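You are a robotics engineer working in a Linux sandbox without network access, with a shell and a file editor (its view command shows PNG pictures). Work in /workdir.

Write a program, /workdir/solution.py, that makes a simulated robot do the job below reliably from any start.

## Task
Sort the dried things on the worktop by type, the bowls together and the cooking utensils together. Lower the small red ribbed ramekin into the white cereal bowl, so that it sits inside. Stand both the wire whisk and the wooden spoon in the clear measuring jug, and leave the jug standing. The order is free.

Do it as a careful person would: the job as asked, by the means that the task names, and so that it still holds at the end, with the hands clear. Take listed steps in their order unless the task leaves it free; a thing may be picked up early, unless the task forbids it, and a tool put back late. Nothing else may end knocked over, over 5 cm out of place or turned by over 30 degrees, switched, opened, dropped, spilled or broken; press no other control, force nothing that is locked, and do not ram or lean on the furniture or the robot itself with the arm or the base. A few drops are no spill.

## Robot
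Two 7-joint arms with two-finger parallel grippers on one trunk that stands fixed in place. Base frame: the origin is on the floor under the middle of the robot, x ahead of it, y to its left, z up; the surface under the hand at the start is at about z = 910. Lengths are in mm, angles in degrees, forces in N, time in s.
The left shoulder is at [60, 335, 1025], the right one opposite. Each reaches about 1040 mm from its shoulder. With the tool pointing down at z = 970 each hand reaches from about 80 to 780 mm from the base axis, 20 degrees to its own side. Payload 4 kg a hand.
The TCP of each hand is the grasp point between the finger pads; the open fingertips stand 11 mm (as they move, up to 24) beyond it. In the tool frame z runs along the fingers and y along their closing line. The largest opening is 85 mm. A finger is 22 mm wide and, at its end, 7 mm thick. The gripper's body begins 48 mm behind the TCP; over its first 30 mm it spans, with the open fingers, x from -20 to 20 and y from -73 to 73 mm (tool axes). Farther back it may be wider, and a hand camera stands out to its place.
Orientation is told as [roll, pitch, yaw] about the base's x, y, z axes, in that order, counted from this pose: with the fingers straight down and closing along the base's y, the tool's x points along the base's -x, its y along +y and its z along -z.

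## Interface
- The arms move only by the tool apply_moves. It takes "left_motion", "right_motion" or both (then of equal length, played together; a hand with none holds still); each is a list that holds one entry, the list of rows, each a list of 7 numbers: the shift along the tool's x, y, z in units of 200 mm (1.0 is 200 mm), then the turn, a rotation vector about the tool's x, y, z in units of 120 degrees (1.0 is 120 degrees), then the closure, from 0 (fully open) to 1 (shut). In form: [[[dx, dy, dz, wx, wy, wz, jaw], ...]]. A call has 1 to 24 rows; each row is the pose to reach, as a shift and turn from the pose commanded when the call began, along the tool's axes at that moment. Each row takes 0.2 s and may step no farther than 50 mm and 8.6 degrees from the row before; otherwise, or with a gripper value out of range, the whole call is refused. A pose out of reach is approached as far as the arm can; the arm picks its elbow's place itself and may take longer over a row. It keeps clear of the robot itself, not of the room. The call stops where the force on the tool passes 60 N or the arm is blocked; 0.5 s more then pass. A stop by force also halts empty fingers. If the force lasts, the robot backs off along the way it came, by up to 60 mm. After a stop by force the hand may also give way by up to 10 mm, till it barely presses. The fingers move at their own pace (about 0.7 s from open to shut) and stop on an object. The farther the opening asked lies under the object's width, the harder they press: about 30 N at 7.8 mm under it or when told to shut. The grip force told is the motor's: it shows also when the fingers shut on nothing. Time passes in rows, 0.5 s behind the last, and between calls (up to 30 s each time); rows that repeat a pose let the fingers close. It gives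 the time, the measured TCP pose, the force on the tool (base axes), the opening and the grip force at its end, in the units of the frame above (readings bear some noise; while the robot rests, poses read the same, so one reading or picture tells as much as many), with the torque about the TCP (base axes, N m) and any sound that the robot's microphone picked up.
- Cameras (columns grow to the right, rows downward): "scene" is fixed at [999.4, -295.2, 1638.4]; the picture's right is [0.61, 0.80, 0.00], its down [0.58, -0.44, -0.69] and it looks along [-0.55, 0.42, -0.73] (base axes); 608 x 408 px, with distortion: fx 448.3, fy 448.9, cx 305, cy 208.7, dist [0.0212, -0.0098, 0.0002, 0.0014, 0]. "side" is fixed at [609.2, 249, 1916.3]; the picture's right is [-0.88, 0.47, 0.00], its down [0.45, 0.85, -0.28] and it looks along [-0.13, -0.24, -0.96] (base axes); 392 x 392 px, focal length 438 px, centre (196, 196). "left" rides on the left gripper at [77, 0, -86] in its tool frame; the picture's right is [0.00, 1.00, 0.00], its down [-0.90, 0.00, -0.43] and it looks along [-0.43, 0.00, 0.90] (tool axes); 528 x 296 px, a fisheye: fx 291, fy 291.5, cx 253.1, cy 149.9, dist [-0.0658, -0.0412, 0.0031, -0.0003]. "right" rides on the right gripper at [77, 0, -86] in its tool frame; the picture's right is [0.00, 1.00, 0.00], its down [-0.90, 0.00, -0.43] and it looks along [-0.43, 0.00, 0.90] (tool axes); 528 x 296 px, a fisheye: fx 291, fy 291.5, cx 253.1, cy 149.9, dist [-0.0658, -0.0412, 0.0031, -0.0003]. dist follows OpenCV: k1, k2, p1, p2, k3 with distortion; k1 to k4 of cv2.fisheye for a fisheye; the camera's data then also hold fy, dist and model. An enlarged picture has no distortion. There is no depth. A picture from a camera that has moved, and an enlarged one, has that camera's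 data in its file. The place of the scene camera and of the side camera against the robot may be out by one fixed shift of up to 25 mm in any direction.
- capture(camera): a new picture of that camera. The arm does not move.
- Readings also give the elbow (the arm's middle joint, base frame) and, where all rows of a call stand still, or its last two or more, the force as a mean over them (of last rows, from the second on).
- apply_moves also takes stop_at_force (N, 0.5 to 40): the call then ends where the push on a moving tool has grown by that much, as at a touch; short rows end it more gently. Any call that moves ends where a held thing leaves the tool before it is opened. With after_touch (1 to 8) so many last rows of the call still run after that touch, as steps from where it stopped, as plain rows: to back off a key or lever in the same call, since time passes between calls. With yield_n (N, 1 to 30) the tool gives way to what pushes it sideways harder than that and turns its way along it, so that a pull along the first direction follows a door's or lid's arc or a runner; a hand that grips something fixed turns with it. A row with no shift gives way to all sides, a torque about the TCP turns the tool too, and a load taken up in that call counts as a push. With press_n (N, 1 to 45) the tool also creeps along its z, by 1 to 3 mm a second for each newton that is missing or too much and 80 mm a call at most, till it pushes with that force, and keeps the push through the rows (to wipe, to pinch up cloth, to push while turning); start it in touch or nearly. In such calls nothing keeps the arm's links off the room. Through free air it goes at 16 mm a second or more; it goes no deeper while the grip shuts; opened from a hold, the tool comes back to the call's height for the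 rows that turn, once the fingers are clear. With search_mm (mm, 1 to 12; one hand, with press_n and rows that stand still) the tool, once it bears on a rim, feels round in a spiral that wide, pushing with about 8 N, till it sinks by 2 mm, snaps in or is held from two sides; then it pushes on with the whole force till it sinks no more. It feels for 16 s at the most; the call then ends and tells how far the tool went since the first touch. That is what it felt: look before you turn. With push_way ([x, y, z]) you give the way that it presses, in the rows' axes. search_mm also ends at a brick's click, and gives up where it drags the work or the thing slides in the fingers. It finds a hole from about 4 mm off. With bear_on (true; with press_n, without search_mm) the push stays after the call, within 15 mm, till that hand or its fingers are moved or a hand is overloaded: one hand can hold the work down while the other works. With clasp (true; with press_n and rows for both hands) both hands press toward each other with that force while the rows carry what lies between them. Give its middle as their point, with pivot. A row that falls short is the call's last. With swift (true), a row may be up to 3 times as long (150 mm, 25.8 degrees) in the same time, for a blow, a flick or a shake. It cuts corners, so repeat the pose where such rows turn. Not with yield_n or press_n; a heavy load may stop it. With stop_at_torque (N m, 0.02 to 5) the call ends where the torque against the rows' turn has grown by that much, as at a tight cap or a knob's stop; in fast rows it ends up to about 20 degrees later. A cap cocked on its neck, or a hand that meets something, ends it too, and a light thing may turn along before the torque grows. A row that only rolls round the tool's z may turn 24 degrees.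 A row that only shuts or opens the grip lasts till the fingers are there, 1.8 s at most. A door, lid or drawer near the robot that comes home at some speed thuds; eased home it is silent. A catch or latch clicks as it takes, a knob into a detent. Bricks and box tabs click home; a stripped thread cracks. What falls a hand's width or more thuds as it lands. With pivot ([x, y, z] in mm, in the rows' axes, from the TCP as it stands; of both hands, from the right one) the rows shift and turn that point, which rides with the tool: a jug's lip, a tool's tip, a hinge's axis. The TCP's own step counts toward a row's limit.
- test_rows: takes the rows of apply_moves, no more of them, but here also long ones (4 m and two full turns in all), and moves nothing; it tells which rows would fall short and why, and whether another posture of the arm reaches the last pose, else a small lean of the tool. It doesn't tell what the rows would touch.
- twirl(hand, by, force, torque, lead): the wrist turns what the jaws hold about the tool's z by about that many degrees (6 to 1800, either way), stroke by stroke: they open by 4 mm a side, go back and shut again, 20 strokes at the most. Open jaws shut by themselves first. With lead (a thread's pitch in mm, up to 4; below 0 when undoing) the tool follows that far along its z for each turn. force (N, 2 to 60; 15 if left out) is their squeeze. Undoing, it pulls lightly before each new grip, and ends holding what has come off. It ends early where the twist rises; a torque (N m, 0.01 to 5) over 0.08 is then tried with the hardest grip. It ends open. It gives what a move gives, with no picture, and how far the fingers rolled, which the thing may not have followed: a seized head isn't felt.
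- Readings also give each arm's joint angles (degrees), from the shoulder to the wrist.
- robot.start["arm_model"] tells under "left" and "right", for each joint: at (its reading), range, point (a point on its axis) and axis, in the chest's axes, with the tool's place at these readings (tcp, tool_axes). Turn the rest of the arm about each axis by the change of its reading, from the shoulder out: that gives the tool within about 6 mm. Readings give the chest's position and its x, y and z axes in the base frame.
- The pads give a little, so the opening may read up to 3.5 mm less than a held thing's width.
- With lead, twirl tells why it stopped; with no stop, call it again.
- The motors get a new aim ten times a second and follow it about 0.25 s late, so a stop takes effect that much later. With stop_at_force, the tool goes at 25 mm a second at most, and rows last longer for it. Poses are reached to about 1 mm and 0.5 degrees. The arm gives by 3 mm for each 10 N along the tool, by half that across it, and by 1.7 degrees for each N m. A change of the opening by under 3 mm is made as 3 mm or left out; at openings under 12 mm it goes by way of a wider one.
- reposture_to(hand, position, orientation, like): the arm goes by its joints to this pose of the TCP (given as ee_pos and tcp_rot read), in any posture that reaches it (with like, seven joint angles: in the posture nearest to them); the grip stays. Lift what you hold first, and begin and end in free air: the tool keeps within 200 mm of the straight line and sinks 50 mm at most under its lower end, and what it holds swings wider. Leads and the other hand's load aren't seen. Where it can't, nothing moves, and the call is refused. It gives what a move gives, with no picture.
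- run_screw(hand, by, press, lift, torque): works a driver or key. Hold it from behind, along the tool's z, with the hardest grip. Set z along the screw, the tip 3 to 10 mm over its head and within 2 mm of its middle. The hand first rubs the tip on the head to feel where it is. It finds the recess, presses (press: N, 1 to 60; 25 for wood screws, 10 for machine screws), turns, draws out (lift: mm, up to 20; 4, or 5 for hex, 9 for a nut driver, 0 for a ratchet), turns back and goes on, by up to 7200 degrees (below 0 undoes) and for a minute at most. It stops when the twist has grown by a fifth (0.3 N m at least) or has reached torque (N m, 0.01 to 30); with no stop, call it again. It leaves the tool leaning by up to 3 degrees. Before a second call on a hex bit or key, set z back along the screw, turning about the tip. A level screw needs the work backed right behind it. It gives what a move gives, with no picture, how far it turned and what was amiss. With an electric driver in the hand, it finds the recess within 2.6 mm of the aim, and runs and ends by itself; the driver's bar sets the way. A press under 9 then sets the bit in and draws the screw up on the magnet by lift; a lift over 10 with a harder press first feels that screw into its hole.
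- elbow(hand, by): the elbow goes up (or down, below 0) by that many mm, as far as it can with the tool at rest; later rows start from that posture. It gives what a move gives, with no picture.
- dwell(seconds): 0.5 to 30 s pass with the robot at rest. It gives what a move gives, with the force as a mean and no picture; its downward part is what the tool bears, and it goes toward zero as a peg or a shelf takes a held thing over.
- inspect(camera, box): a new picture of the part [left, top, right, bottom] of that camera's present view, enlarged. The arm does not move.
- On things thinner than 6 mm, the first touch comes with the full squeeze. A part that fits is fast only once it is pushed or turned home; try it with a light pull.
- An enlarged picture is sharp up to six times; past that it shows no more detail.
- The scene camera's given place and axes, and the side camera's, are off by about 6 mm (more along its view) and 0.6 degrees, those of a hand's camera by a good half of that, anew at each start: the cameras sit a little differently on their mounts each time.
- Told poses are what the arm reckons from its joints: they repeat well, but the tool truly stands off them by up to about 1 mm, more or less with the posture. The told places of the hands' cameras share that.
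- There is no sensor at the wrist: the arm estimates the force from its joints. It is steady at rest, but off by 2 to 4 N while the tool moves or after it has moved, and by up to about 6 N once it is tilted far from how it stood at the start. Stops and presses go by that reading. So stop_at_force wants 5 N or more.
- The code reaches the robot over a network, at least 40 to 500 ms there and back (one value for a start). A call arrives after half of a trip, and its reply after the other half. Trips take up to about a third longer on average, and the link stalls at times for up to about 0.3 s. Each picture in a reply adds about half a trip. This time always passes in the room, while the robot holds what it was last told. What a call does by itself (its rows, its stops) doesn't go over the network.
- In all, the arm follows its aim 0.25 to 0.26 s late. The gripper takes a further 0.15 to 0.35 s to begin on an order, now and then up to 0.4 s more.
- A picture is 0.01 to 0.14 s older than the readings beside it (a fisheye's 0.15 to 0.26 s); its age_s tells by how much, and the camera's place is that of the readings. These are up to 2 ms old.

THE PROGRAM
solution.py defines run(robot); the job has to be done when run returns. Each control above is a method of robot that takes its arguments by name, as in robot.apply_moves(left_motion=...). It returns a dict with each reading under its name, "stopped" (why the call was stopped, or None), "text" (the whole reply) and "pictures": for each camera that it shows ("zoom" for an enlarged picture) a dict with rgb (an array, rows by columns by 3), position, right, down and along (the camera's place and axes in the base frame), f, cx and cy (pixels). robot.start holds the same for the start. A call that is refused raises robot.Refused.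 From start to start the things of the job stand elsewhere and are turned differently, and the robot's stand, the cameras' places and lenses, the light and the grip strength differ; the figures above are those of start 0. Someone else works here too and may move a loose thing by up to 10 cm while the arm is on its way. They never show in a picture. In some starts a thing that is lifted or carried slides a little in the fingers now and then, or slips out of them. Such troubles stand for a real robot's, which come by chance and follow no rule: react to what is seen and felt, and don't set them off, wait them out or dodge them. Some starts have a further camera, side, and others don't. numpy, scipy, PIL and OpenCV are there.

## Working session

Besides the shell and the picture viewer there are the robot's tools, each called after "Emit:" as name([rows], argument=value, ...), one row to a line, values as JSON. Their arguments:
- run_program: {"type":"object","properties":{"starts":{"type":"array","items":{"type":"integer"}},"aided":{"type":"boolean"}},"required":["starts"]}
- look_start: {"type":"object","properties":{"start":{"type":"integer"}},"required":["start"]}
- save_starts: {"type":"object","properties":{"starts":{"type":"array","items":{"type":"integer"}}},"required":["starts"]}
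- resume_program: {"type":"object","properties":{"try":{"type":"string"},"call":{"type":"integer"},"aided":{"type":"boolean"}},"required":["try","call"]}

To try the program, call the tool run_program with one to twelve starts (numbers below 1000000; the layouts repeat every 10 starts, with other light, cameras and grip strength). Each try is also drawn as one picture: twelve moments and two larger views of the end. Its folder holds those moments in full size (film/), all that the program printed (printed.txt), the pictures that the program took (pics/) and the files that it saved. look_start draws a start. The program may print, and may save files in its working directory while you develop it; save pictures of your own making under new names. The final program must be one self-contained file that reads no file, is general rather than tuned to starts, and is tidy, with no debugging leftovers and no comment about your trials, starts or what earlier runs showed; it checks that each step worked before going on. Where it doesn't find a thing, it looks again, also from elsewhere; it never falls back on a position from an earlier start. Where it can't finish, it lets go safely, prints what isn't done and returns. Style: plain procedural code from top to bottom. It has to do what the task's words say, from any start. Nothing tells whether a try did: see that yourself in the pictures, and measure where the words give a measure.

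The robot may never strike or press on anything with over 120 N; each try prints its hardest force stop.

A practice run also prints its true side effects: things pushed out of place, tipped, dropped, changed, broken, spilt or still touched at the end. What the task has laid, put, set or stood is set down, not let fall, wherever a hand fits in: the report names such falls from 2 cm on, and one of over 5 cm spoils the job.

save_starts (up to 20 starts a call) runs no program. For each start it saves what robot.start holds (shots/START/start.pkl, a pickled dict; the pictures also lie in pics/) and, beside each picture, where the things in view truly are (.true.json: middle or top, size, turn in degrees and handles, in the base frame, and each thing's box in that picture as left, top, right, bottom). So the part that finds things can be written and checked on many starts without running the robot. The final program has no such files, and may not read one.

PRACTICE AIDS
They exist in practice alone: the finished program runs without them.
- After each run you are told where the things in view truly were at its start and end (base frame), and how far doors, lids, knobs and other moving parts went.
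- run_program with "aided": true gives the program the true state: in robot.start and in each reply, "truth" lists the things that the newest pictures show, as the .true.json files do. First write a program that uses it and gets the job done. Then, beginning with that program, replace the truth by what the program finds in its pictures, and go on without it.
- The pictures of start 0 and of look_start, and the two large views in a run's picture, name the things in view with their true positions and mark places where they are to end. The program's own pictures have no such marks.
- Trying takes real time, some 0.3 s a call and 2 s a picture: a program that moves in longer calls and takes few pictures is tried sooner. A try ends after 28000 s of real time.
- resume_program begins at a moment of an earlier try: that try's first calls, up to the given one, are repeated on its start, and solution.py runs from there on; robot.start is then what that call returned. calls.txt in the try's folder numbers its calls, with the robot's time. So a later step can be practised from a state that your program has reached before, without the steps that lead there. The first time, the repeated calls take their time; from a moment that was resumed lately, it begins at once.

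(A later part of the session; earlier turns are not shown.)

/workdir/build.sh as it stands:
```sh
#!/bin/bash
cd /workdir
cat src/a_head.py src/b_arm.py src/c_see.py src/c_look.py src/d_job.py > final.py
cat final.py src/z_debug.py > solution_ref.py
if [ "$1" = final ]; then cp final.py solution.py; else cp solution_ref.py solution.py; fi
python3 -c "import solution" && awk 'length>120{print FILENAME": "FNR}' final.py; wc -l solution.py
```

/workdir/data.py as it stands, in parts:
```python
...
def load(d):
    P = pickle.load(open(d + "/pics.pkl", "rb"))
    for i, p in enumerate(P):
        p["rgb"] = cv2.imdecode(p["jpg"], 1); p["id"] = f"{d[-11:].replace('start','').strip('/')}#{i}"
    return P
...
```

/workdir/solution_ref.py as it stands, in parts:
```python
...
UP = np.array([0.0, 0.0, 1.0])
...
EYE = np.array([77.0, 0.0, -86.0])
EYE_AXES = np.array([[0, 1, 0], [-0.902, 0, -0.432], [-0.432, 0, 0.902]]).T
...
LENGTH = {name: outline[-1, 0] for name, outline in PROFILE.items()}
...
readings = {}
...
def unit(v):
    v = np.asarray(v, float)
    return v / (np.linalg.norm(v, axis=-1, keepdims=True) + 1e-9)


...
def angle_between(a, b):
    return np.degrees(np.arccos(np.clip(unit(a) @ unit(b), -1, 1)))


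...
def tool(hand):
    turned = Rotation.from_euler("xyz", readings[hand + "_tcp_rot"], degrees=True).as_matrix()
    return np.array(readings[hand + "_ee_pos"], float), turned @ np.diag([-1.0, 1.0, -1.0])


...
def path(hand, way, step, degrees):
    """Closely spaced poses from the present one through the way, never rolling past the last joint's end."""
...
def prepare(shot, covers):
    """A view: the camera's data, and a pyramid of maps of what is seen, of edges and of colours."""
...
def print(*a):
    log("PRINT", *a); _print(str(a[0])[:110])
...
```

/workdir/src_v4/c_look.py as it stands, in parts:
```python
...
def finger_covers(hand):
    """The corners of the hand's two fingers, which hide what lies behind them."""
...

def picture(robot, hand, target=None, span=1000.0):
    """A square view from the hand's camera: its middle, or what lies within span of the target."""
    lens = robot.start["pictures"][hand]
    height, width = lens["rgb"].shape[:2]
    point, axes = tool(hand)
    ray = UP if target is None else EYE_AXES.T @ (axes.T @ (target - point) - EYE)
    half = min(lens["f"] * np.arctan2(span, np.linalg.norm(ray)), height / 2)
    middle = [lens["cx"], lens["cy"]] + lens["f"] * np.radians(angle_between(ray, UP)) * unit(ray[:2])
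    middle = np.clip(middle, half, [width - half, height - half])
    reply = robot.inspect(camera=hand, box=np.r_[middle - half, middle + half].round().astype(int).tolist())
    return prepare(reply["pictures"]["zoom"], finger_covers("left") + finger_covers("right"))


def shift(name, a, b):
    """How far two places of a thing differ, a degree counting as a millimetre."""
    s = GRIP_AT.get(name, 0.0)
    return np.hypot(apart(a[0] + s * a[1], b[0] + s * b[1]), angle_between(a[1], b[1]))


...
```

```bash
cd /workdir && ./build.sh && cat > tmp/wide.py <<'E'
import pickle,glob,numpy as np,sys
sys.path.insert(0,'/workdir')
import solution_ref as S
rows=[]
for d in sorted(glob.glob(sys.argv[1])):
    try: P=pickle.load(open(d+'/pics.pkl','rb'))
    except Exception: continue
    for i,p in enumerate(P):
        for f in p['fits']:
            if not f['tag'].endswith('watch') or f['true'] is None: continue
            name=f['look'].split()[-1]
            S.readings.update(p['readings'])
            pt,ax=S.tool(p['hand'])
            t=f['true']; tg=t[0]+t[1]*S.LENGTH[name]/2
            ray=S.EYE_AXES.T@(ax.T@(tg-pt)-S.EYE)
            s,pl=f['found'][0]
            fov=np.degrees(np.arctan(p['cx']/p['f']))
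            rows.append((name,d[5:],i,np.degrees(np.arctan2(ray[0],ray[2])),np.degrees(np.arctan2(ray[1],ray[2])),np.linalg.norm(ray),fov,p['cx']*2,s,np.linalg.norm(pl[0]-t[0])))
for r in sorted(rows,key=lambda r:-r[6])[:45]: print("%s %s %d  x%.0f y%.0f d%.0f halffov %.0f size %.0f score %.2f err %.0f"%r)
print(len(rows), np.percentile([r[6] for r in rows],[10,25,50,75,90]))
E
python3 tmp/wide.py 'runs/01[03]_*'
```

```text
989 solution.py
spoon 010_start36 14  x23 y-3 d391 halffov 65 size 528 score 0.71 err 10
whisk 010_start36 28  x21 y-2 d403 halffov 65 size 528 score 0.49 err 32
spoon 010_start42 12  x23 y-4 d387 halffov 65 size 528 score 0.65 err 9
whisk 010_start42 49  x21 y-3 d400 halffov 65 size 528 score 0.43 err 30
spoon 010_start43 12  x23 y-4 d387 halffov 65 size 528 score 0.61 err 9
whisk 010_start43 20  x22 y-2 d394 halffov 65 size 528 score 0.44 err 94
spoon 010_start44 19  x23 y-3 d388 halffov 65 size 528 score 0.66 err 8
whisk 010_start44 27  x21 y-1 d394 halffov 65 size 528 score 0.44 err 7
spoon 010_start45 12  x23 y-5 d387 halffov 65 size 528 score 0.67 err 6
whisk 010_start45 20  x22 y-2 d393 halffov 65 size 528 score 0.50 err 4
spoon 010_start46 13  x23 y-3 d389 halffov 65 size 528 score 0.71 err 8
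whisk 010_start46 23  x22 y-2 d394 halffov 65 size 528 score 0.46 err 2
spoon 010_start47 12  x23 y-3 d387 halffov 65 size 528 score 0.59 err 8
whisk 010_start47 20  x22 y-1 d394 halffov 65 size 528 score 0.44 err 97
spoon 010_start48 18  x23 y-4 d387 halffov 65 size 528 score 0.69 err 8
whisk 010_start48 26  x22 y-2 d393 halffov 65 size 528 score 0.48 err 6
spoon 010_start49 12  x23 y-3 d390 halffov 65 size 528 score 0.65 err 7
whisk 010_start49 20  x22 y-2 d393 halffov 65 size 528 score 0.45 err 6
spoon 010_start50 12  x23 y-4 d389 halffov 65 size 528 score 0.69 err 7
whisk 010_start50 20  x22 y-2 d393 halffov 65 size 528 score 0.54 err 3
spoon 010_start51 16  x23 y-2 d389 halffov 65 size 528 score 0.63 err 13
whisk 010_start51 24  x22 y-1 d394 halffov 65 size 528 score 0.42 err 113
spoon 010_start52 12  x24 y-6 d384 halffov 65 size 528 score 0.66 err 7
whisk 010_start52 26  x23 y-2 d391 halffov 65 size 528 score 0.42 err 5
spoon 013_start104 12  x23 y-4 d388 halffov 65 size 528 score 0.69 err 7
whisk 013_start104 22  x22 y-2 d394 halffov 65 size 528 score 0.48 err 62
whisk 013_start104 30  x22 y-2 d394 halffov 65 size 528 score 0.50 err 63
spoon 013_start107 12  x23 y-4 d388 halffov 65 size 528 score 0.61 err 6
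whisk 013_start107 20  x22 y-1 d395 halffov 65 size 528 score 0.46 err 93
spoon 010_start45 14  x-4 y-12 d435 halffov 40 size 632 score 0.72 err 2
spoon 010_start46 15  x-5 y-12 d437 halffov 40 size 632 score 0.73 err 4
spoon 010_start50 14  x-4 y-11 d435 halffov 40 size 632 score 0.64 err 6
spoon 010_start36 16  x-4 y-11 d436 halffov 40 size 627 score 0.73 err 6
spoon 010_start42 14  x-5 y-11 d436 halffov 40 size 627 score 0.71 err 8
spoon 010_start44 21  x-4 y-13 d430 halffov 40 size 627 score 0.71 err 3
spoon 013_start104 14  x-5 y-12 d438 halffov 40 size 627 score 0.72 err 3
spoon 010_start43 14  x-4 y-11 d437 halffov 40 size 623 score 0.69 err 6
spoon 010_start48 20  x-4 y-13 d433 halffov 40 size 623 score 0.70 err 3
spoon 010_start49 14  x-4 y-12 d434 halffov 40 size 623 score 0.70 err 7
spoon 010_start51 18  x-3 y-11 d432 halffov 40 size 623 score 0.73 err 9
spoon 010_start52 14  x-4 y-12 d434 halffov 40 size 623 score 0.71 err 3
spoon 013_start107 14  x-4 y-12 d434 halffov 40 size 623 score 0.73 err 2
spoon 010_start47 14  x-3 y-11 d434 halffov 40 size 618 score 0.71 err 10
whisk 010_start43 22  x-1 y-18 d420 halffov 37 size 572 score 0.60 err 13
whisk 010_start43 24  x-2 y-8 d433 halffov 37 size 572 score 0.53 err 11
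78 [10.24002431 35.99103358 39.83274194 64.98429555 64.98429555]
```

```bash
cd /workdir && python3 - <<'E'
import pickle,glob,numpy as np,collections
D=collections.defaultdict(list)
for d in sorted(glob.glob('runs/010_*')):
    for p in pickle.load(open(d+'/pics.pkl','rb')):
        D[(p['tag'].split('>')[-2:][0],p['tag'].split('>')[-1])].append((np.degrees(np.arctan(p['cx']/p['f'])),p['f']))
for k,v in D.items():
    v=np.array(v); print(k,len(v),'fov',np.percentile(v[:,0],[0,50,100]).round(),'f',np.percentile(v[:,1],[0,50,100]).round())
p='src/c_look.py'; s=open(p).read()
old=s[s.index("def picture("):s.index("def shift(")]
new='''def picture(robot, hand, target=None, span=1000.0):
    """A square view from the hand's camera: its middle, or what lies within span of the target.

    The box stays off the fisheye's far corners, where an enlarged picture loses its detail.
    """
    lens = robot.start["pictures"][hand]
    height, width = lens["rgb"].shape[:2]
    point, axes = tool(hand)
    ray = UP if target is None else EYE_AXES.T @ (axes.T @ (target - point) - EYE)
    half = min(lens["f"] * np.arctan2(span, np.linalg.norm(ray)), height / 2)
    middle = [lens["cx"], lens["cy"]] + lens["f"] * np.radians(angle_between(ray, UP)) * unit(ray[:2])
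    left, right = max(lens["cx"] - 0.7 * lens["f"], 0), min(lens["cx"] + 0.7 * lens["f"], width)
    middle = np.clip(middle, [left + half, half], [right - half, height - half])
    reply = robot.inspect(camera=hand, box=np.r_[middle - half, middle + half].round().astype(int).tolist())
    return prepare(reply["pictures"]["zoom"], finger_covers("left") + finger_covers("right"))


'''
open(p,'w').write(s.replace(old,new))
E
./build.sh; python3 - <<'E'
import pickle,glob
for f in sorted(glob.glob('/workdir/shots/*/start.pkl'))[:20]:
    s=pickle.load(open(f,'rb'))['pictures']
    print([ (round(s[h]['f']),round(s[h]['cx']),round(s[h]['cy']),s[h]['rgb'].shape[:2]) for h in ('left','right')], s['left'].get('dist'))
E
```

```text
('survey', 'survey') 80 fov [34. 34. 34.] f [393. 393. 393.]
('pick_up', 'look_again') 99 fov [34. 34. 34.] f [393. 393. 393.]
('watch', 'look_again') 71 fov [12. 28. 29.] f [716. 730. 809.]
('nest_ramekin', 'watch') 12 fov [10. 10. 11.] f [ 995. 1002. 1005.]
('nest_ramekin', 'look_again') 12 fov [34. 34. 34.] f [393. 393. 393.]
('stand_utensil', 'watch') 53 fov [36. 40. 65.] f [123. 371. 388.]
('stand_utensil', 'check_jug') 48 fov [21. 23. 27.] f [538. 546. 555.]
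993 solution.py
[(291, 253, 150, (296, 528)), (291, 253, 150, (296, 528))] [-0.0658 -0.0412  0.0031 -0.0003]
[(291, 253, 150, (296, 528)), (291, 253, 150, (296, 528))] [-0.0658 -0.0412  0.0031 -0.0003]
[(291, 253, 150, (296, 528)), (291, 253, 150, (296, 528))] [-0.0658 -0.0412  0.0031 -0.0003]
[(291, 253, 150, (296, 528)), (291, 253, 150, (296, 528))] [-0.0658 -0.0412  0.0031 -0.0003]
[(291, 253, 150, (296, 528)), (291, 253, 150, (296, 528))] [-0.0658 -0.0412  0.0031 -0.0003]
[(291, 253, 150, (296, 528)), (291, 253, 150, (296, 528))] [-0.0658 -0.0412  0.0031 -0.0003]
[(291, 253, 150, (296, 528)), (291, 253, 150, (296, 528))] [-0.0658 -0.0412  0.0031 -0.0003]
[(291, 253, 150, (296, 528)), (291, 253, 150, (296, 528))] [-0.0658 -0.0412  0.0031 -0.0003]
[(291, 253, 150, (296, 528)), (291, 253, 150, (296, 528))] [-0.0658 -0.0412  0.0031 -0.0003]
[(291, 253, 150, (296, 528)), (291, 253, 150, (296, 528))] [-0.0658 -0.0412  0.0031 -0.0003]
[(291, 253, 150, (296, 528)), (291, 253, 150, (296, 528))] [-0.0658 -0.0412  0.0031 -0.0003]
[(291, 253, 150, (296, 528)), (291, 253, 150, (296, 528))] [-0.0658 -0.0412  0.0031 -0.0003]
[(291, 253, 150, (296, 528)), (291, 253, 150, (296, 528))] [-0.0658 -0.0412  0.0031 -0.0003]
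[(291, 253, 150, (296, 528)), (291, 253, 150, (296, 528))] [-0.0658 -0.0412  0.0031 -0.0003]
[(291, 253, 150, (296, 528)), (291, 253, 150, (296, 528))] [-0.0658 -0.0412  0.0031 -0.0003]
[(291, 253, 150, (296, 528)), (291, 253, 150, (296, 528))] [-0.0658 -0.0412  0.0031 -0.0003]
[(291, 253, 150, (296, 528)), (291, 253, 150, (296, 528))] [-0.0658 -0.0412  0.0031 -0.0003]
[(291, 253, 150, (296, 528)), (291, 253, 150, (296, 528))] [-0.0658 -0.0412  0.0031 -0.0003]
[(291, 253, 150, (296, 528)), (291, 253, 150, (296, 528))] [-0.0658 -0.0412  0.0031 -0.0003]
[(291, 253, 150, (296, 528)), (291, 253, 150, (296, 528))] [-0.0658 -0.0412  0.0031 -0.0003]
```

Emit:
run_program(starts=[104,43,51,47,61,62,65,66,68,69,70,73], aided=true)

```text
start 104: the program ran to its end; ended at 251 s after 87 calls; force stops 0; side effects: none; picture: runs/015_start104/film.png
truly, at the start (base frame, mm): ramekin middle [498.0, 197.0, 933.0], turned -154.0 degrees; cereal bowl middle [686.0, 112.0, 944.0], turned -156.0 degrees; whisk middle [390.0, -135.0, 937.0], turned -2.0 degrees; measuring jug top [804.0, -110.0, 914.0], turned 178.0 degrees; wooden spoon middle [418.0, 61.0, 918.0], turned -9.0 degrees
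truly, at the end (base frame, mm): ramekin middle [687.0, 112.0, 949.0], turned -156.0 degrees; cereal bowl middle [686.0, 112.0, 944.0], turned -156.0 degrees; whisk middle [776.0, -82.0, 1047.0], turned -63.0 degrees; measuring jug top [810.0, -113.0, 914.0], turned 179.0 degrees; wooden spoon middle [864.0, -117.0, 1043.0], turned -155.0 degrees
truly, parts that move: soap pump slides from 0 (shut) to 13 (open) mm: -0 at the start, -0 to -0 on the way, -0 at the end; top left unit drawer slides from 0 (shut) to 555 (open) mm: 0 at the start, 0 to 0 on the way, 0 at the end; crockery cupboard door turns from 0 (shut) to 108 (open) degrees: 0 at the start, 0 to 0 on the way, 0 at the end; tap spout turns from 0 (shut) to 60 (open) degrees: 0 at the start, 0 to 0 on the way, 0 at the end

start 43: the program ran to its end; ended at 276 s after 87 calls; force stops 0; side effects: none; picture: runs/015_start43/film.png
truly, at the start (base frame, mm): ramekin middle [579.0, 174.0, 933.0], turned -47.0 degrees; cereal bowl middle [831.0, 196.0, 944.0], turned 161.0 degrees; whisk middle [447.0, -58.0, 937.0], turned -13.0 degrees; measuring jug top [762.0, -107.0, 914.0], turned 50.0 degrees; wooden spoon middle [386.0, 45.0, 918.0], turned -178.0 degrees; checked tea towel middle [599.0, 546.0, 911.0], its own corners [[264.0, 780.0, 911.0], [268.0, 317.0, 912.0], [930.0, 309.0, 911.0], [925.0, 771.0, 911.0]], 100% lying open
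truly, at the end (base frame, mm): ramekin middle [832.0, 197.0, 949.0], turned -47.0 degrees; cereal bowl middle [831.0, 196.0, 944.0], turned 161.0 degrees; whisk middle [729.0, -86.0, 1038.0], turned -48.0 degrees; measuring jug top [764.0, -107.0, 914.0], turned 51.0 degrees; wooden spoon middle [811.0, -91.0, 1060.0], turned -163.0 degrees
truly, parts that move: soap pump slides from 0 (shut) to 13 (open) mm: -0 at the start, -0 to -0 on the way, -0 at the end; top left unit drawer slides from 0 (shut) to 555 (open) mm: 0 at the start, 0 to 0 on the way, 0 at the end; second left unit drawer slides from 0 (shut) to 555 (open) mm: 0 at the start, 0 to 0 on the way, 0 at the end; spray bottle trigger turns from 0 (shut) to 20 (open) degrees: -0 at the start, -0 to -0 on the way, -0 at the end; crockery cupboard door turns from 0 (shut) to 108 (open) degrees: 0 at the start, 0 to 0 on the way, 0 at the end; tap spout turns from 0 (shut) to 60 (open) degrees: 0 at the start, 0 to 0 on the way, 0 at the end

start 51: the program ran to its end; ended at 262 s after 94 calls; force stops 0; side effects: none; picture: runs/015_start51/film.png
truly, at the start (base frame, mm): ramekin middle [338.0, 134.0, 933.0], turned 62.0 degrees; cereal bowl middle [682.0, 82.0, 944.0], turned 149.0 degrees; whisk middle [430.0, -187.0, 937.0], turned 0.0 degrees; measuring jug top [756.0, -149.0, 914.0], turned -44.0 degrees; wooden spoon middle [440.0, -67.0, 918.0], turned 0.0 degrees
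truly, at the end (base frame, mm): ramekin middle [684.0, 83.0, 949.0], turned 60.0 degrees; cereal bowl middle [682.0, 82.0, 944.0], turned 149.0 degrees; whisk middle [719.0, -124.0, 1031.0], turned -44.0 degrees; measuring jug top [758.0, -149.0, 914.0], turned -44.0 degrees; wooden spoon middle [806.0, -133.0, 1060.0], turned -164.0 degrees
truly, parts that move: soap pump slides from 0 (shut) to 13 (open) mm: -0 at the start, -0 to -0 on the way, -0 at the end; top left unit drawer slides from 0 (shut) to 555 (open) mm: 0 at the start, 0 to 0 on the way, 0 at the end; crockery cupboard door turns from 0 (shut) to 108 (open) degrees: 0 at the start, 0 to 0 on the way, 0 at the end; tap spout turns from 0 (shut) to 60 (open) degrees: 0 at the start, 0 to 0 on the way, 0 at the end

start 47: the program ran to its end; ended at 247 s after 93 calls; force stops 0; side effects: none; picture: runs/015_start47/film.png
truly, at the start (base frame, mm): ramekin middle [559.0, 114.0, 933.0], turned -6.0 degrees; cereal bowl middle [786.0, 83.0, 944.0], turned 89.0 degrees; whisk middle [430.0, -234.0, 937.0], turned 0.0 degrees; measuring jug top [792.0, -178.0, 914.0], turned -141.0 degrees; wooden spoon middle [573.0, -38.0, 918.0], turned -2.0 degrees; measuring jug middle [781.0, -187.0, 982.0], turned -141.0 degrees
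truly, at the end (base frame, mm): ramekin middle [787.0, 85.0, 949.0], turned -5.0 degrees; cereal bowl middle [786.0, 84.0, 944.0], turned 89.0 degrees; whisk middle [760.0, -153.0, 1034.0], turned -48.0 degrees; measuring jug top [793.0, -178.0, 914.0], turned -140.0 degrees; wooden spoon middle [844.0, -165.0, 1060.0], turned -168.0 degrees; checked tea towel middle [599.0, 446.0, 911.0], its own corners [[264.0, 680.0, 911.0], [268.0, 217.0, 912.0], [930.0, 209.0, 911.0], [925.0, 671.0, 911.0]], 100% lying open
truly, parts that move: soap pump slides from 0 (shut) to 13 (open) mm: -0 at the start, -0 to -0 on the way, -0 at the end; top left unit drawer slides from 0 (shut) to 555 (open) mm: 0 at the start, 0 to 0 on the way, 0 at the end; spray bottle trigger turns from 0 (shut) to 20 (open) degrees: -0 at the start, -0 to -0 on the way, -0 at the end; food waste caddy lid turns from 0 (shut) to 108 (open) degrees: -0 at the start, -0 to -0 on the way, -0 at the end; tap spout turns from 0 (shut) to 60 (open) degrees: 0 at the start, 0 to 0 on the way, 0 at the end

start 61: the program ran to its end; ended at 1015 s after 209 calls; force stops 0; side effects: measuring jug tipped; measuring jug was pushed out of place; picture: runs/015_start61/film.png
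truly, at the start (base frame, mm): ramekin middle [338.0, 134.0, 933.0], turned 62.0 degrees; cereal bowl middle [682.0, 82.0, 944.0], turned 149.0 degrees; whisk middle [430.0, -187.0, 937.0], turned 0.0 degrees; measuring jug top [756.0, -149.0, 914.0], turned -44.0 degrees; wooden spoon middle [440.0, -67.0, 918.0], turned 0.0 degrees; measuring jug middle [766.0, -159.0, 982.0], turned -44.0 degrees
truly, at the end (base frame, mm): ramekin middle [683.0, 82.0, 949.0], turned 80.0 degrees; cereal bowl middle [682.0, 82.0, 944.0], turned 149.0 degrees; whisk middle [430.0, -187.0, 937.0], turned 0.0 degrees; measuring jug top [809.0, -133.0, 960.0], turned -69.0 degrees; wooden spoon middle [550.0, -69.0, 918.0], turned 0.0 degrees
truly, parts that move: soap pump slides from 0 (shut) to 13 (open) mm: -0 at the start, -0 to -0 on the way, -0 at the end; top left unit drawer slides from 0 (shut) to 555 (open) mm: 0 at the start, 0 to 0 on the way, 0 at the end; crockery cupboard door turns from 0 (shut) to 108 (open) degrees: 0 at the start, 0 to 0 on the way, 0 at the end; tap spout turns from 0 (shut) to 60 (open) degrees: 0 at the start, 0 to 0 on the way, 0 at the end
Starting afresh: lost sight of the jug
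Not done: the spoon is not seen in the jug.
Not done: the whisk is not seen in the jug.

start 62: the program ran to its end; ended at 265 s after 93 calls; force stops 0; side effects: none; picture: runs/015_start62/film.png
truly, at the start (base frame, mm): ramekin middle [400.0, 201.0, 933.0], turned -91.0 degrees; cereal bowl middle [861.0, 158.0, 944.0], turned 168.0 degrees; whisk middle [537.0, -82.0, 937.0], turned -172.0 degrees; measuring jug top [807.0, -126.0, 914.0], turned 49.0 degrees; wooden spoon middle [399.0, 51.0, 918.0], turned 170.0 degrees
truly, at the end (base frame, mm): ramekin middle [864.0, 166.0, 949.0], turned -146.0 degrees; cereal bowl middle [861.0, 159.0, 944.0], turned 167.0 degrees; whisk middle [790.0, -102.0, 1040.0], turned -64.0 degrees; measuring jug top [809.0, -126.0, 914.0], turned 50.0 degrees; wooden spoon middle [856.0, -110.0, 1060.0], turned -173.0 degrees
truly, parts that move: soap pump slides from 0 (shut) to 13 (open) mm: -0 at the start, -0 to -0 on the way, -0 at the end; top left unit drawer slides from 0 (shut) to 555 (open) mm: 0 at the start, 0 to 0 on the way, 0 at the end; second left unit drawer slides from 0 (shut) to 555 (open) mm: 0 at the start, 0 to 0 on the way, 0 at the end; spray bottle trigger turns from 0 (shut) to 20 (open) degrees: -0 at the start, -0 to -0 on the way, -0 at the end; crockery cupboard door turns from 0 (shut) to 108 (open) degrees: 0 at the start, 0 to 0 on the way, 0 at the end; tap spout turns from 0 (shut) to 60 (open) degrees: 0 at the start, 0 to 0 on the way, 0 at the end

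start 65: the program ran to its end; ended at 262 s after 86 calls; force stops 0; side effects: none; picture: runs/015_start65/film.png
truly, at the start (base frame, mm): ramekin middle [551.0, -20.0, 933.0], turned -34.0 degrees; cereal bowl middle [754.0, 128.0, 944.0], turned -13.0 degrees; whisk middle [430.0, -170.0, 937.0], turned 0.0 degrees; measuring jug top [754.0, -85.0, 914.0], turned -143.0 degrees; wooden spoon middle [377.0, 95.0, 918.0], turned -89.0 degrees; measuring jug middle [742.0, -94.0, 982.0], turned -143.0 degrees
truly, at the end (base frame, mm): ramekin middle [755.0, 128.0, 949.0], turned -22.0 degrees; cereal bowl middle [754.0, 128.0, 944.0], turned -13.0 degrees; whisk middle [729.0, -58.0, 1039.0], turned -60.0 degrees; measuring jug top [758.0, -84.0, 914.0], turned -144.0 degrees; wooden spoon middle [809.0, -66.0, 1059.0], turned -153.0 degrees
truly, parts that move: soap pump slides from 0 (shut) to 13 (open) mm: -0 at the start, -0 to -0 on the way, -0 at the end; top left unit drawer slides from 0 (shut) to 555 (open) mm: 0 at the start, 0 to 0 on the way, 0 at the end; crockery cupboard door turns from 0 (shut) to 108 (open) degrees: 0 at the start, 0 to 0 on the way, 0 at the end; tap spout turns from 0 (shut) to 60 (open) degrees: 0 at the start, 0 to 0 on the way, 0 at the end

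start 66: the program ran to its end; ended at 282 s after 91 calls; force stops 0; side effects: none; picture: runs/015_start66/film.png
truly, at the start (base frame, mm): ramekin middle [409.0, -2.0, 933.0], turned 153.0 degrees; cereal bowl middle [638.0, 92.0, 944.0], turned 56.0 degrees; whisk middle [480.0, -219.0, 937.0], turned 0.0 degrees; measuring jug top [886.0, -33.0, 914.0], turned 93.0 degrees; wooden spoon middle [405.0, -149.0, 918.0], turned 1.0 degrees
truly, at the end (base frame, mm): ramekin middle [640.0, 93.0, 949.0], turned 174.0 degrees; cereal bowl middle [638.0, 92.0, 944.0], turned 56.0 degrees; whisk middle [847.0, -17.0, 1038.0], turned -42.0 degrees; measuring jug top [888.0, -33.0, 914.0], turned 94.0 degrees; wooden spoon middle [934.0, -13.0, 1059.0], turned -158.0 degrees
truly, parts that move: top left unit drawer slides from 0 (shut) to 555 (open) mm: 0 at the start, 0 to 0 on the way, 0 at the end; crockery cupboard door turns from 0 (shut) to 108 (open) degrees: 0 at the start, 0 to 0 on the way, 0 at the end; soap pump slides from 0 (shut) to 13 (open) mm: -0 at the start, -0 to -0 on the way, -0 at the end; spray bottle trigger turns from 0 (shut) to 20 (open) degrees: -0 at the start, -0 to -0 on the way, -0 at the end; tap spout turns from 0 (shut) to 60 (open) degrees: 0 at the start, 0 to 0 on the way, 0 at the end

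start 68: the program ran to its end; ended at 294 s after 87 calls; force stops 0; side effects: none; picture: runs/015_start68/film.png
truly, at the start (base frame, mm): ramekin middle [542.0, 33.0, 933.0], turned 82.0 degrees; cereal bowl middle [786.0, 170.0, 944.0], turned 79.0 degrees; whisk middle [464.0, -163.0, 937.0], turned -18.0 degrees; measuring jug top [756.0, -90.0, 914.0], turned 40.0 degrees; wooden spoon middle [393.0, 104.0, 918.0], turned 105.0 degrees; checked tea towel middle [549.0, 496.0, 911.0], its own corners [[214.0, 730.0, 911.0], [218.0, 267.0, 912.0], [880.0, 259.0, 911.0], [875.0, 721.0, 911.0]], 100% lying open
truly, at the end (base frame, mm): ramekin middle [788.0, 170.0, 949.0], turned 94.0 degrees; cereal bowl middle [786.0, 170.0, 944.0], turned 79.0 degrees; whisk middle [720.0, -69.0, 1035.0], turned -44.0 degrees; measuring jug top [756.0, -90.0, 914.0], turned 40.0 degrees; wooden spoon middle [804.0, -74.0, 1061.0], turned -158.0 degrees; checked tea towel middle [549.0, 496.0, 911.0], its own corners [[214.0, 730.0, 911.0], [218.0, 267.0, 912.0], [880.0, 259.0, 911.0], [875.0, 721.0, 911.0]], 100% lying open
truly, parts that move: soap pump slides from 0 (shut) to 13 (open) mm: -0 at the start, -0 to -0 on the way, -0 at the end; tap spout turns from 0 (shut) to 60 (open) degrees: 0 at the start, 0 to 0 on the way, 0 at the end

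start 69: the program ran to its end; ended at 252 s after 85 calls; force stops 0; side effects: none; picture: runs/015_start69/film.png
truly, at the start (base frame, mm): ramekin middle [321.0, 195.0, 933.0], turned -56.0 degrees; cereal bowl middle [604.0, 135.0, 944.0], turned 26.0 degrees; whisk middle [479.0, -121.0, 937.0], turned 177.0 degrees; measuring jug top [793.0, -66.0, 914.0], turned -19.0 degrees; wooden spoon middle [440.0, -20.0, 918.0], turned 0.0 degrees; checked tea towel middle [599.0, 496.0, 911.0], its own corners [[264.0, 730.0, 911.0], [268.0, 267.0, 912.0], [930.0, 259.0, 911.0], [925.0, 721.0, 911.0]], 100% lying open
truly, at the end (base frame, mm): ramekin middle [605.0, 136.0, 949.0], turned -54.0 degrees; cereal bowl middle [604.0, 135.0, 944.0], turned 26.0 degrees; whisk middle [761.0, -42.0, 1036.0], turned -48.0 degrees; measuring jug top [794.0, -65.0, 914.0], turned -19.0 degrees; wooden spoon middle [842.0, -48.0, 1060.0], turned -159.0 degrees
truly, parts that move: soap pump slides from 0 (shut) to 13 (open) mm: -0 at the start, -0 to -0 on the way, -0 at the end; top left unit drawer slides from 0 (shut) to 555 (open) mm: 0 at the start, 0 to 0 on the way, 0 at the end; tap spout turns from 0 (shut) to 60 (open) degrees: 0 at the start, 0 to 0 on the way, 0 at the end

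start 70: the program ran to its end; ended at 351 s after 125 calls; force stops 0; side effects: none; picture: runs/015_start70/film.png
truly, at the start (base frame, mm): ramekin middle [486.0, 213.0, 933.0], turned -26.0 degrees; cereal bowl middle [747.0, 211.0, 944.0], turned -73.0 degrees; whisk middle [375.0, -59.0, 937.0], turned 172.0 degrees; measuring jug top [737.0, -44.0, 914.0], turned -86.0 degrees; wooden spoon middle [457.0, 94.0, 918.0], turned -4.0 degrees; measuring jug middle [738.0, -59.0, 982.0], turned -86.0 degrees
truly, at the end (base frame, mm): ramekin middle [748.0, 216.0, 949.0], turned -29.0 degrees; cereal bowl middle [748.0, 211.0, 944.0], turned -73.0 degrees; whisk middle [702.0, -24.0, 1038.0], turned -47.0 degrees; measuring jug top [737.0, -44.0, 914.0], turned -86.0 degrees; wooden spoon middle [783.0, -21.0, 1059.0], turned -165.0 degrees
truly, parts that move: soap pump slides from 0 (shut) to 13 (open) mm: -0 at the start, -0 to -0 on the way, -0 at the end; top left unit drawer slides from 0 (shut) to 555 (open) mm: 0 at the start, 0 to 0 on the way, 0 at the end; second left unit drawer slides from 0 (shut) to 555 (open) mm: 0 at the start, 0 to 0 on the way, 0 at the end; spray bottle trigger turns from 0 (shut) to 20 (open) degrees: -0 at the start, -0 to -0 on the way, -0 at the end; food waste caddy lid turns from 0 (shut) to 108 (open) degrees: -0 at the start, -0 to -0 on the way, -0 at the end; crockery cupboard door turns from 0 (shut) to 108 (open) degrees: 0 at the start, 0 to 0 on the way, 0 at the end; tap spout turns from 0 (shut) to 60 (open) degrees: 0 at the start, 0 to 0 on the way, 0 at the end
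Starting afresh: stopped in row 4 (right hand): the held thing left the tool; the commanded pose is now the me

start 73: the program ran to its end; ended at 320 s after 108 calls; force stops 0; side effects: none; picture: runs/015_start73/film.png
truly, at the start (base frame, mm): ramekin middle [579.0, 174.0, 933.0], turned -47.0 degrees; cereal bowl middle [831.0, 196.0, 944.0], turned 161.0 degrees; whisk middle [447.0, -58.0, 937.0], turned -13.0 degrees; measuring jug top [762.0, -107.0, 914.0], turned 50.0 degrees; wooden spoon middle [386.0, 45.0, 918.0], turned -178.0 degrees; checked tea towel middle [599.0, 546.0, 911.0], its own corners [[264.0, 780.0, 911.0], [268.0, 317.0, 912.0], [930.0, 309.0, 911.0], [925.0, 771.0, 911.0]], 100% lying open
truly, at the end (base frame, mm): ramekin middle [832.0, 196.0, 949.0], turned -46.0 degrees; cereal bowl middle [831.0, 196.0, 944.0], turned 161.0 degrees; whisk middle [734.0, -98.0, 1043.0], turned -42.0 degrees; measuring jug top [767.0, -108.0, 914.0], turned 53.0 degrees; wooden spoon middle [817.0, -101.0, 1059.0], turned 178.0 degrees
truly, parts that move: soap pump slides from 0 (shut) to 13 (open) mm: -0 at the start, -0 to -0 on the way, -0 at the end; top left unit drawer slides from 0 (shut) to 555 (open) mm: 0 at the start, 0 to 0 on the way, 0 at the end; second left unit drawer slides from 0 (shut) to 555 (open) mm: 0 at the start, 0 to 0 on the way, 0 at the end; spray bottle trigger turns from 0 (shut) to 20 (open) degrees: -0 at the start, -0 to -0 on the way, -0 at the end; crockery cupboard door turns from 0 (shut) to 108 (open) degrees: 0 at the start, 0 to 0 on the way, 0 at the end; tap spout turns from 0 (shut) to 60 (open) degrees: 0 at the start, 0 to 0 on the way, 0 at the end
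Starting afresh: stopped in row 9 (right hand): the held thing left the tool; the commanded pose is now the me
```

```bash
cd /workdir && sed -n '28,70p' runs/015_start61/log.txt | cut -c1-210; python3 troubles.py runs/015_start61 | cut -c1-600; python3 - <<'E'
import pickle,numpy as np
P=pickle.load(open('runs/015_start61/pics.pkl','rb'))
for i,p in enumerate(P[:24]):
    T=p['truth']
    print(i,p['tag'][-25:],p['name'],T['measuring jug top']['top'],T['measuring jug top'].get('tilt'),'now' if 'measuring jug top' in p['now'] else '', T['wooden spoon']['centre'])
E
```

```text
  70.7 FIT 10 watch upright ramekin 1 0.68/0.34 [676.0, 86.0, 996.0] [0.01, -0.01, 1.0] err [-2.0, 0.0, -2.0] 0.8
  70.7 apply left t=72.3 [692.8, 123.7, 1056.3] [20, 35, 6, 59, -6, 65, 8] op 6.3 22.5  
  72.3 apply left t=76.6 [692.1, 122.8, 979.6] [20, 37, 5, 70, -7, 52, 9] op 6.3 22.7 stopped in row 10 (left hand): the force on the tool changed by as much as  
  76.6 apply left t=77.8 [692.1, 122.8, 979.8] [20, 37, 5, 69, -7, 53, 9] op 16.6 0.1  
  77.8 apply left t=79.8 [691.6, 122.5, 1075.4] [20, 35, 5, 56, -6, 69, 8] op 16.6 0.0  
  79.8 apply left t=81.5 [691.6, 122.3, 1075.7] [20, 35, 5, 56, -6, 69, 8] op 85.1 0.0  
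  81.5 FIT 11 look_again ramekin 1 0.77/0.17 [680.0, 82.0, 925.0] [0.0, 0.0, 1.0] err [-3.0, 0.0, -1.0] 0.0
  81.5 repos left t=85.0 [339.9, 390.1, 1270.4] [-10, -20, 2, 86, 0, 87, 1] op 85.1 0.0  
  85.0 repos right t=90.3 [408.5, -63.5, 1135.6] [36, 17, -1, 70, 0, 93, 141] op 85.1 0.1  
  90.3 apply right t=91.6 [407.9, -63.0, 1055.3] [36, 18, -2, 83, 1, 79, 140] op 85.1 0.1  
  91.6 FIT 12 look_again spoon 1 0.62/0.39 [596.0, -67.0, 917.0] [-1.0, 0.01, 0.0] err [6.0, -0.0, 1.0] 0.5
  91.6 apply right t=94.0 [417.1, -65.5, 990.8] [34, 22, -3, 90, 1, 68, 142] op 45.1 0.0  
  94.0 FIT 13 look_again spoon 1 0.56/0.40 [595.0, -68.0, 917.0] [-1.0, 0.01, 0.0] err [5.0, -1.0, 1.0] 0.5
  94.0 apply right t=96.1 [415.0, -67.3, 989.9] [34, 21, -3, 91, 1, 68, 142] op 45.1 0.0  
  96.1 apply right t=98.8 [415.6, -66.9, 935.5] [34, 25, -4, 96, 2, 59, 141] op 45.1 0.0  
  98.8 apply right t=100.8 [415.6, -66.9, 935.8] [34, 25, -4, 96, 2, 59, 141] op 11.8 22.4  
 100.8 apply right t=103.8 [415.3, -67.5, 1135.7] [34, 18, -4, 68, 2, 94, 142] op 11.5 22.7  
 103.8 repos right t=111.8 [498.2, -166.4, 1189.9] [21, 23, 1, 51, 0, 106, 1] op 11.5 22.7  
 111.8 REFUSED reposture_to stand_utensil it found no way there; nothing moved
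 111.8 apply right t=115.3 [553.0, -201.6, 1280.1] [4, -10, -8, 130, 6, -30, -6] op 11.5 22.5  
 115.3 repos left t=123.2 [530.6, 93.5, 1275.0] [-40, 2, -41, 122, 64, -55, -61] op 85.1 0.1  
 123.2 FIT 14 look_again jug 1 0.62/0.30 [753.0, -146.0, 910.0] [0.0, 0.0, 1.0] err [-3.0, 2.0, 0.0] 0.0
 123.2 FIT 15 watch upright spoon 1 0.68/0.33 [572.0, -198.0, 1103.0] [0.02, 0.01, 1.0] err [7.0, 2.0, -3.0] 1.0
 123.2 apply right t=126.8 [748.6, -150.4, 1272.0] [8, 18, -8, 102, -1, -31, 4] op 11.8 22.9  ['heard: thud']
 126.8 FIT 16 look_again jug 1 0.34/0.27 [816.0, -149.0, 910.0] [0.0, 0.0, 1.0] err [16.0, -11.0, 0.0] 0.0
 126.8 FIT 17 look_again jug 1 0.31/0.28 [822.0, -155.0, 910.0] [0.0, 0.0, 1.0] err [13.0, -22.0, 0.0] 0.0
 126.8 FIT 18 look_again jug 1 0.31/0.28 [822.0, -155.0, 910.0] [0.0, 0.0, 1.0] err [13.0, -22.0, 0.0] 0.0
 126.8 PRINT Starting afresh: lost sight of the jug
 126.8 apply right t=129.0 [748.4, -150.4, 1272.2] [8, 18, -8, 102, -1, -31, 4] op 11.8 22.7  
 129.0 apply right t=130.1 [748.3, -150.1, 1280.3] [8, 18, -8, 101, -2, -30, 4] op 11.8 22.7  
 130.1 apply right t=132.5 [553.4, -202.2, 1279.7] [4, -10, -8, 130, 6, -31, -6] op 11.8 22.6  
 132.5 REFUSED reposture_to let_go it found no way there; nothing moved
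 132.5 apply right t=136.2 [498.2, -166.4, 1189.7] [23, 23, 5, 51, -2, 106, 2] op 11.8 22.9  
 136.2 repos right t=144.0 [415.2, -67.2, 1135.6] [35, 18, -2, 68, 1, 94, 143] op 11.8 22.6  
 144.0 apply right t=152.7 [416.1, -67.5, 935.8] [35, 24, -2, 97, 2, 59, 142] op 11.8 22.4  
 152.7 apply right t=153.9 [416.2, -67.4, 936.0] [35, 24, -2, 97, 2, 59, 142] op 40.3 0.0  
 153.9 apply right t=156.3 [417.0, -67.6, 1109.7] [34, 18, -4, 73, 2, 89, 142] op 40.3 0.0  
 156.3 apply right t=157.8 [416.9, -67.5, 1109.4] [34, 18, -4, 73, 2, 89, 142] op 85.1 0.0  
 157.8 repos right t=166.7 [353.9, -127.7, 1282.4] [35, -13, -2, 82, 3, 80, -18] op 85.1 0.1  
 166.7 repos left t=174.5 [354.2, 127.1, 1283.1] [34, -13, -2, 81, 3, 81, -18] op 85.1 0.1  
 174.5 repos left t=177.0 [600.9, 131.5, 1279.5] [22, 8, 1, 70, 2, 59, -9] op 85.1 0.1  
 177.0 repos right t=179.1 [600.9, -131.5, 1280.6] [21, 8, 0, 70, 2, 59, -9] op 85.1 0.0  
 179.1 FIT 22 survey bowl 4 0.60/0.36 [680.0, 83.0, 910.0] [0.0, 0.0, 1.0] err [-2.0, 1.0, 0.0] 0.0
runs/015_start61 grip 23.0   5 MOVED ramekin by [-23. -58.   0.] turn 0 [kin>pick_up>look_again ramekin]|  9 held ramekin centre in tool [-6. 41. 31.] tilt 3|  14 held spoon grip pt [ 6. -0. 19.] pivot -2|  16 MOVED jug by [44. 11.  0.] turn 0 [ensil>watch>look_again jug]|  16 held spoon grip pt [-104.   -0.   -0.] pivot -7|  17 MOVED jug by [9. 5. 0.] turn 0 [ensil>watch>look_again jug]|  17 held spoon grip pt [-103.   -1.   -1.] pivot -6
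0 survey None [756.0, -149.0, 914.0] None now [440.0, -67.0, 918.0]
1 survey None [756.0, -149.0, 914.0] None now [440.0, -67.0, 918.0]
2 survey None [756.0, -149.0, 914.0] None now [440.0, -67.0, 918.0]
3 survey None [756.0, -149.0, 914.0] None now [440.0, -67.0, 918.0]
4 amekin>pick_up>look_again ramekin [756.0, -149.0, 914.0] None now [440.0, -67.0, 918.0]
5 amekin>pick_up>look_again ramekin [756.0, -149.0, 914.0] None now [440.0, -67.0, 918.0]
6 amekin>pick_up>look_again ramekin [756.0, -149.0, 914.0] None now [440.0, -67.0, 918.0]
7 amekin>pick_up>look_again ramekin [756.0, -149.0, 914.0] None now [440.0, -67.0, 918.0]
8 amekin>pick_up>look_again ramekin [756.0, -149.0, 914.0] None now [440.0, -67.0, 918.0]
9 _ramekin>watch>look_again bowl [756.0, -149.0, 914.0] None now [440.0, -67.0, 918.0]
10 nest_ramekin>watch ramekin [756.0, -149.0, 914.0] None now [440.0, -67.0, 918.0]
11 nest_ramekin>look_again ramekin [756.0, -149.0, 914.0] None now [440.0, -67.0, 918.0]
12 tensil>pick_up>look_again spoon [756.0, -149.0, 914.0] None now [440.0, -67.0, 918.0]
13 tensil>pick_up>look_again spoon [756.0, -149.0, 914.0] None now [440.0, -67.0, 918.0]
14 _utensil>watch>look_again jug [756.0, -149.0, 914.0] None now [570.0, -197.0, 1255.0]
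15 stand_utensil>watch spoon [756.0, -149.0, 914.0] None now [570.0, -197.0, 1255.0]
16 _utensil>watch>look_again jug [800.0, -138.0, 963.0] None now [747.0, -151.0, 1138.0]
17 _utensil>watch>look_again jug [809.0, -133.0, 960.0] None now [747.0, -151.0, 1138.0]
18 _utensil>watch>look_again jug [809.0, -133.0, 960.0] None now [747.0, -151.0, 1139.0]
19 survey spoon [809.0, -133.0, 960.0] None now [550.0, -69.0, 918.0]
20 survey spoon [809.0, -133.0, 960.0] None now [550.0, -69.0, 918.0]
21 survey spoon [809.0, -133.0, 960.0] None now [550.0, -69.0, 918.0]
22 survey spoon [809.0, -133.0, 960.0] None now [550.0, -69.0, 918.0]
23 survey whisk [809.0, -133.0, 960.0] None now [550.0, -69.0, 918.0]
```

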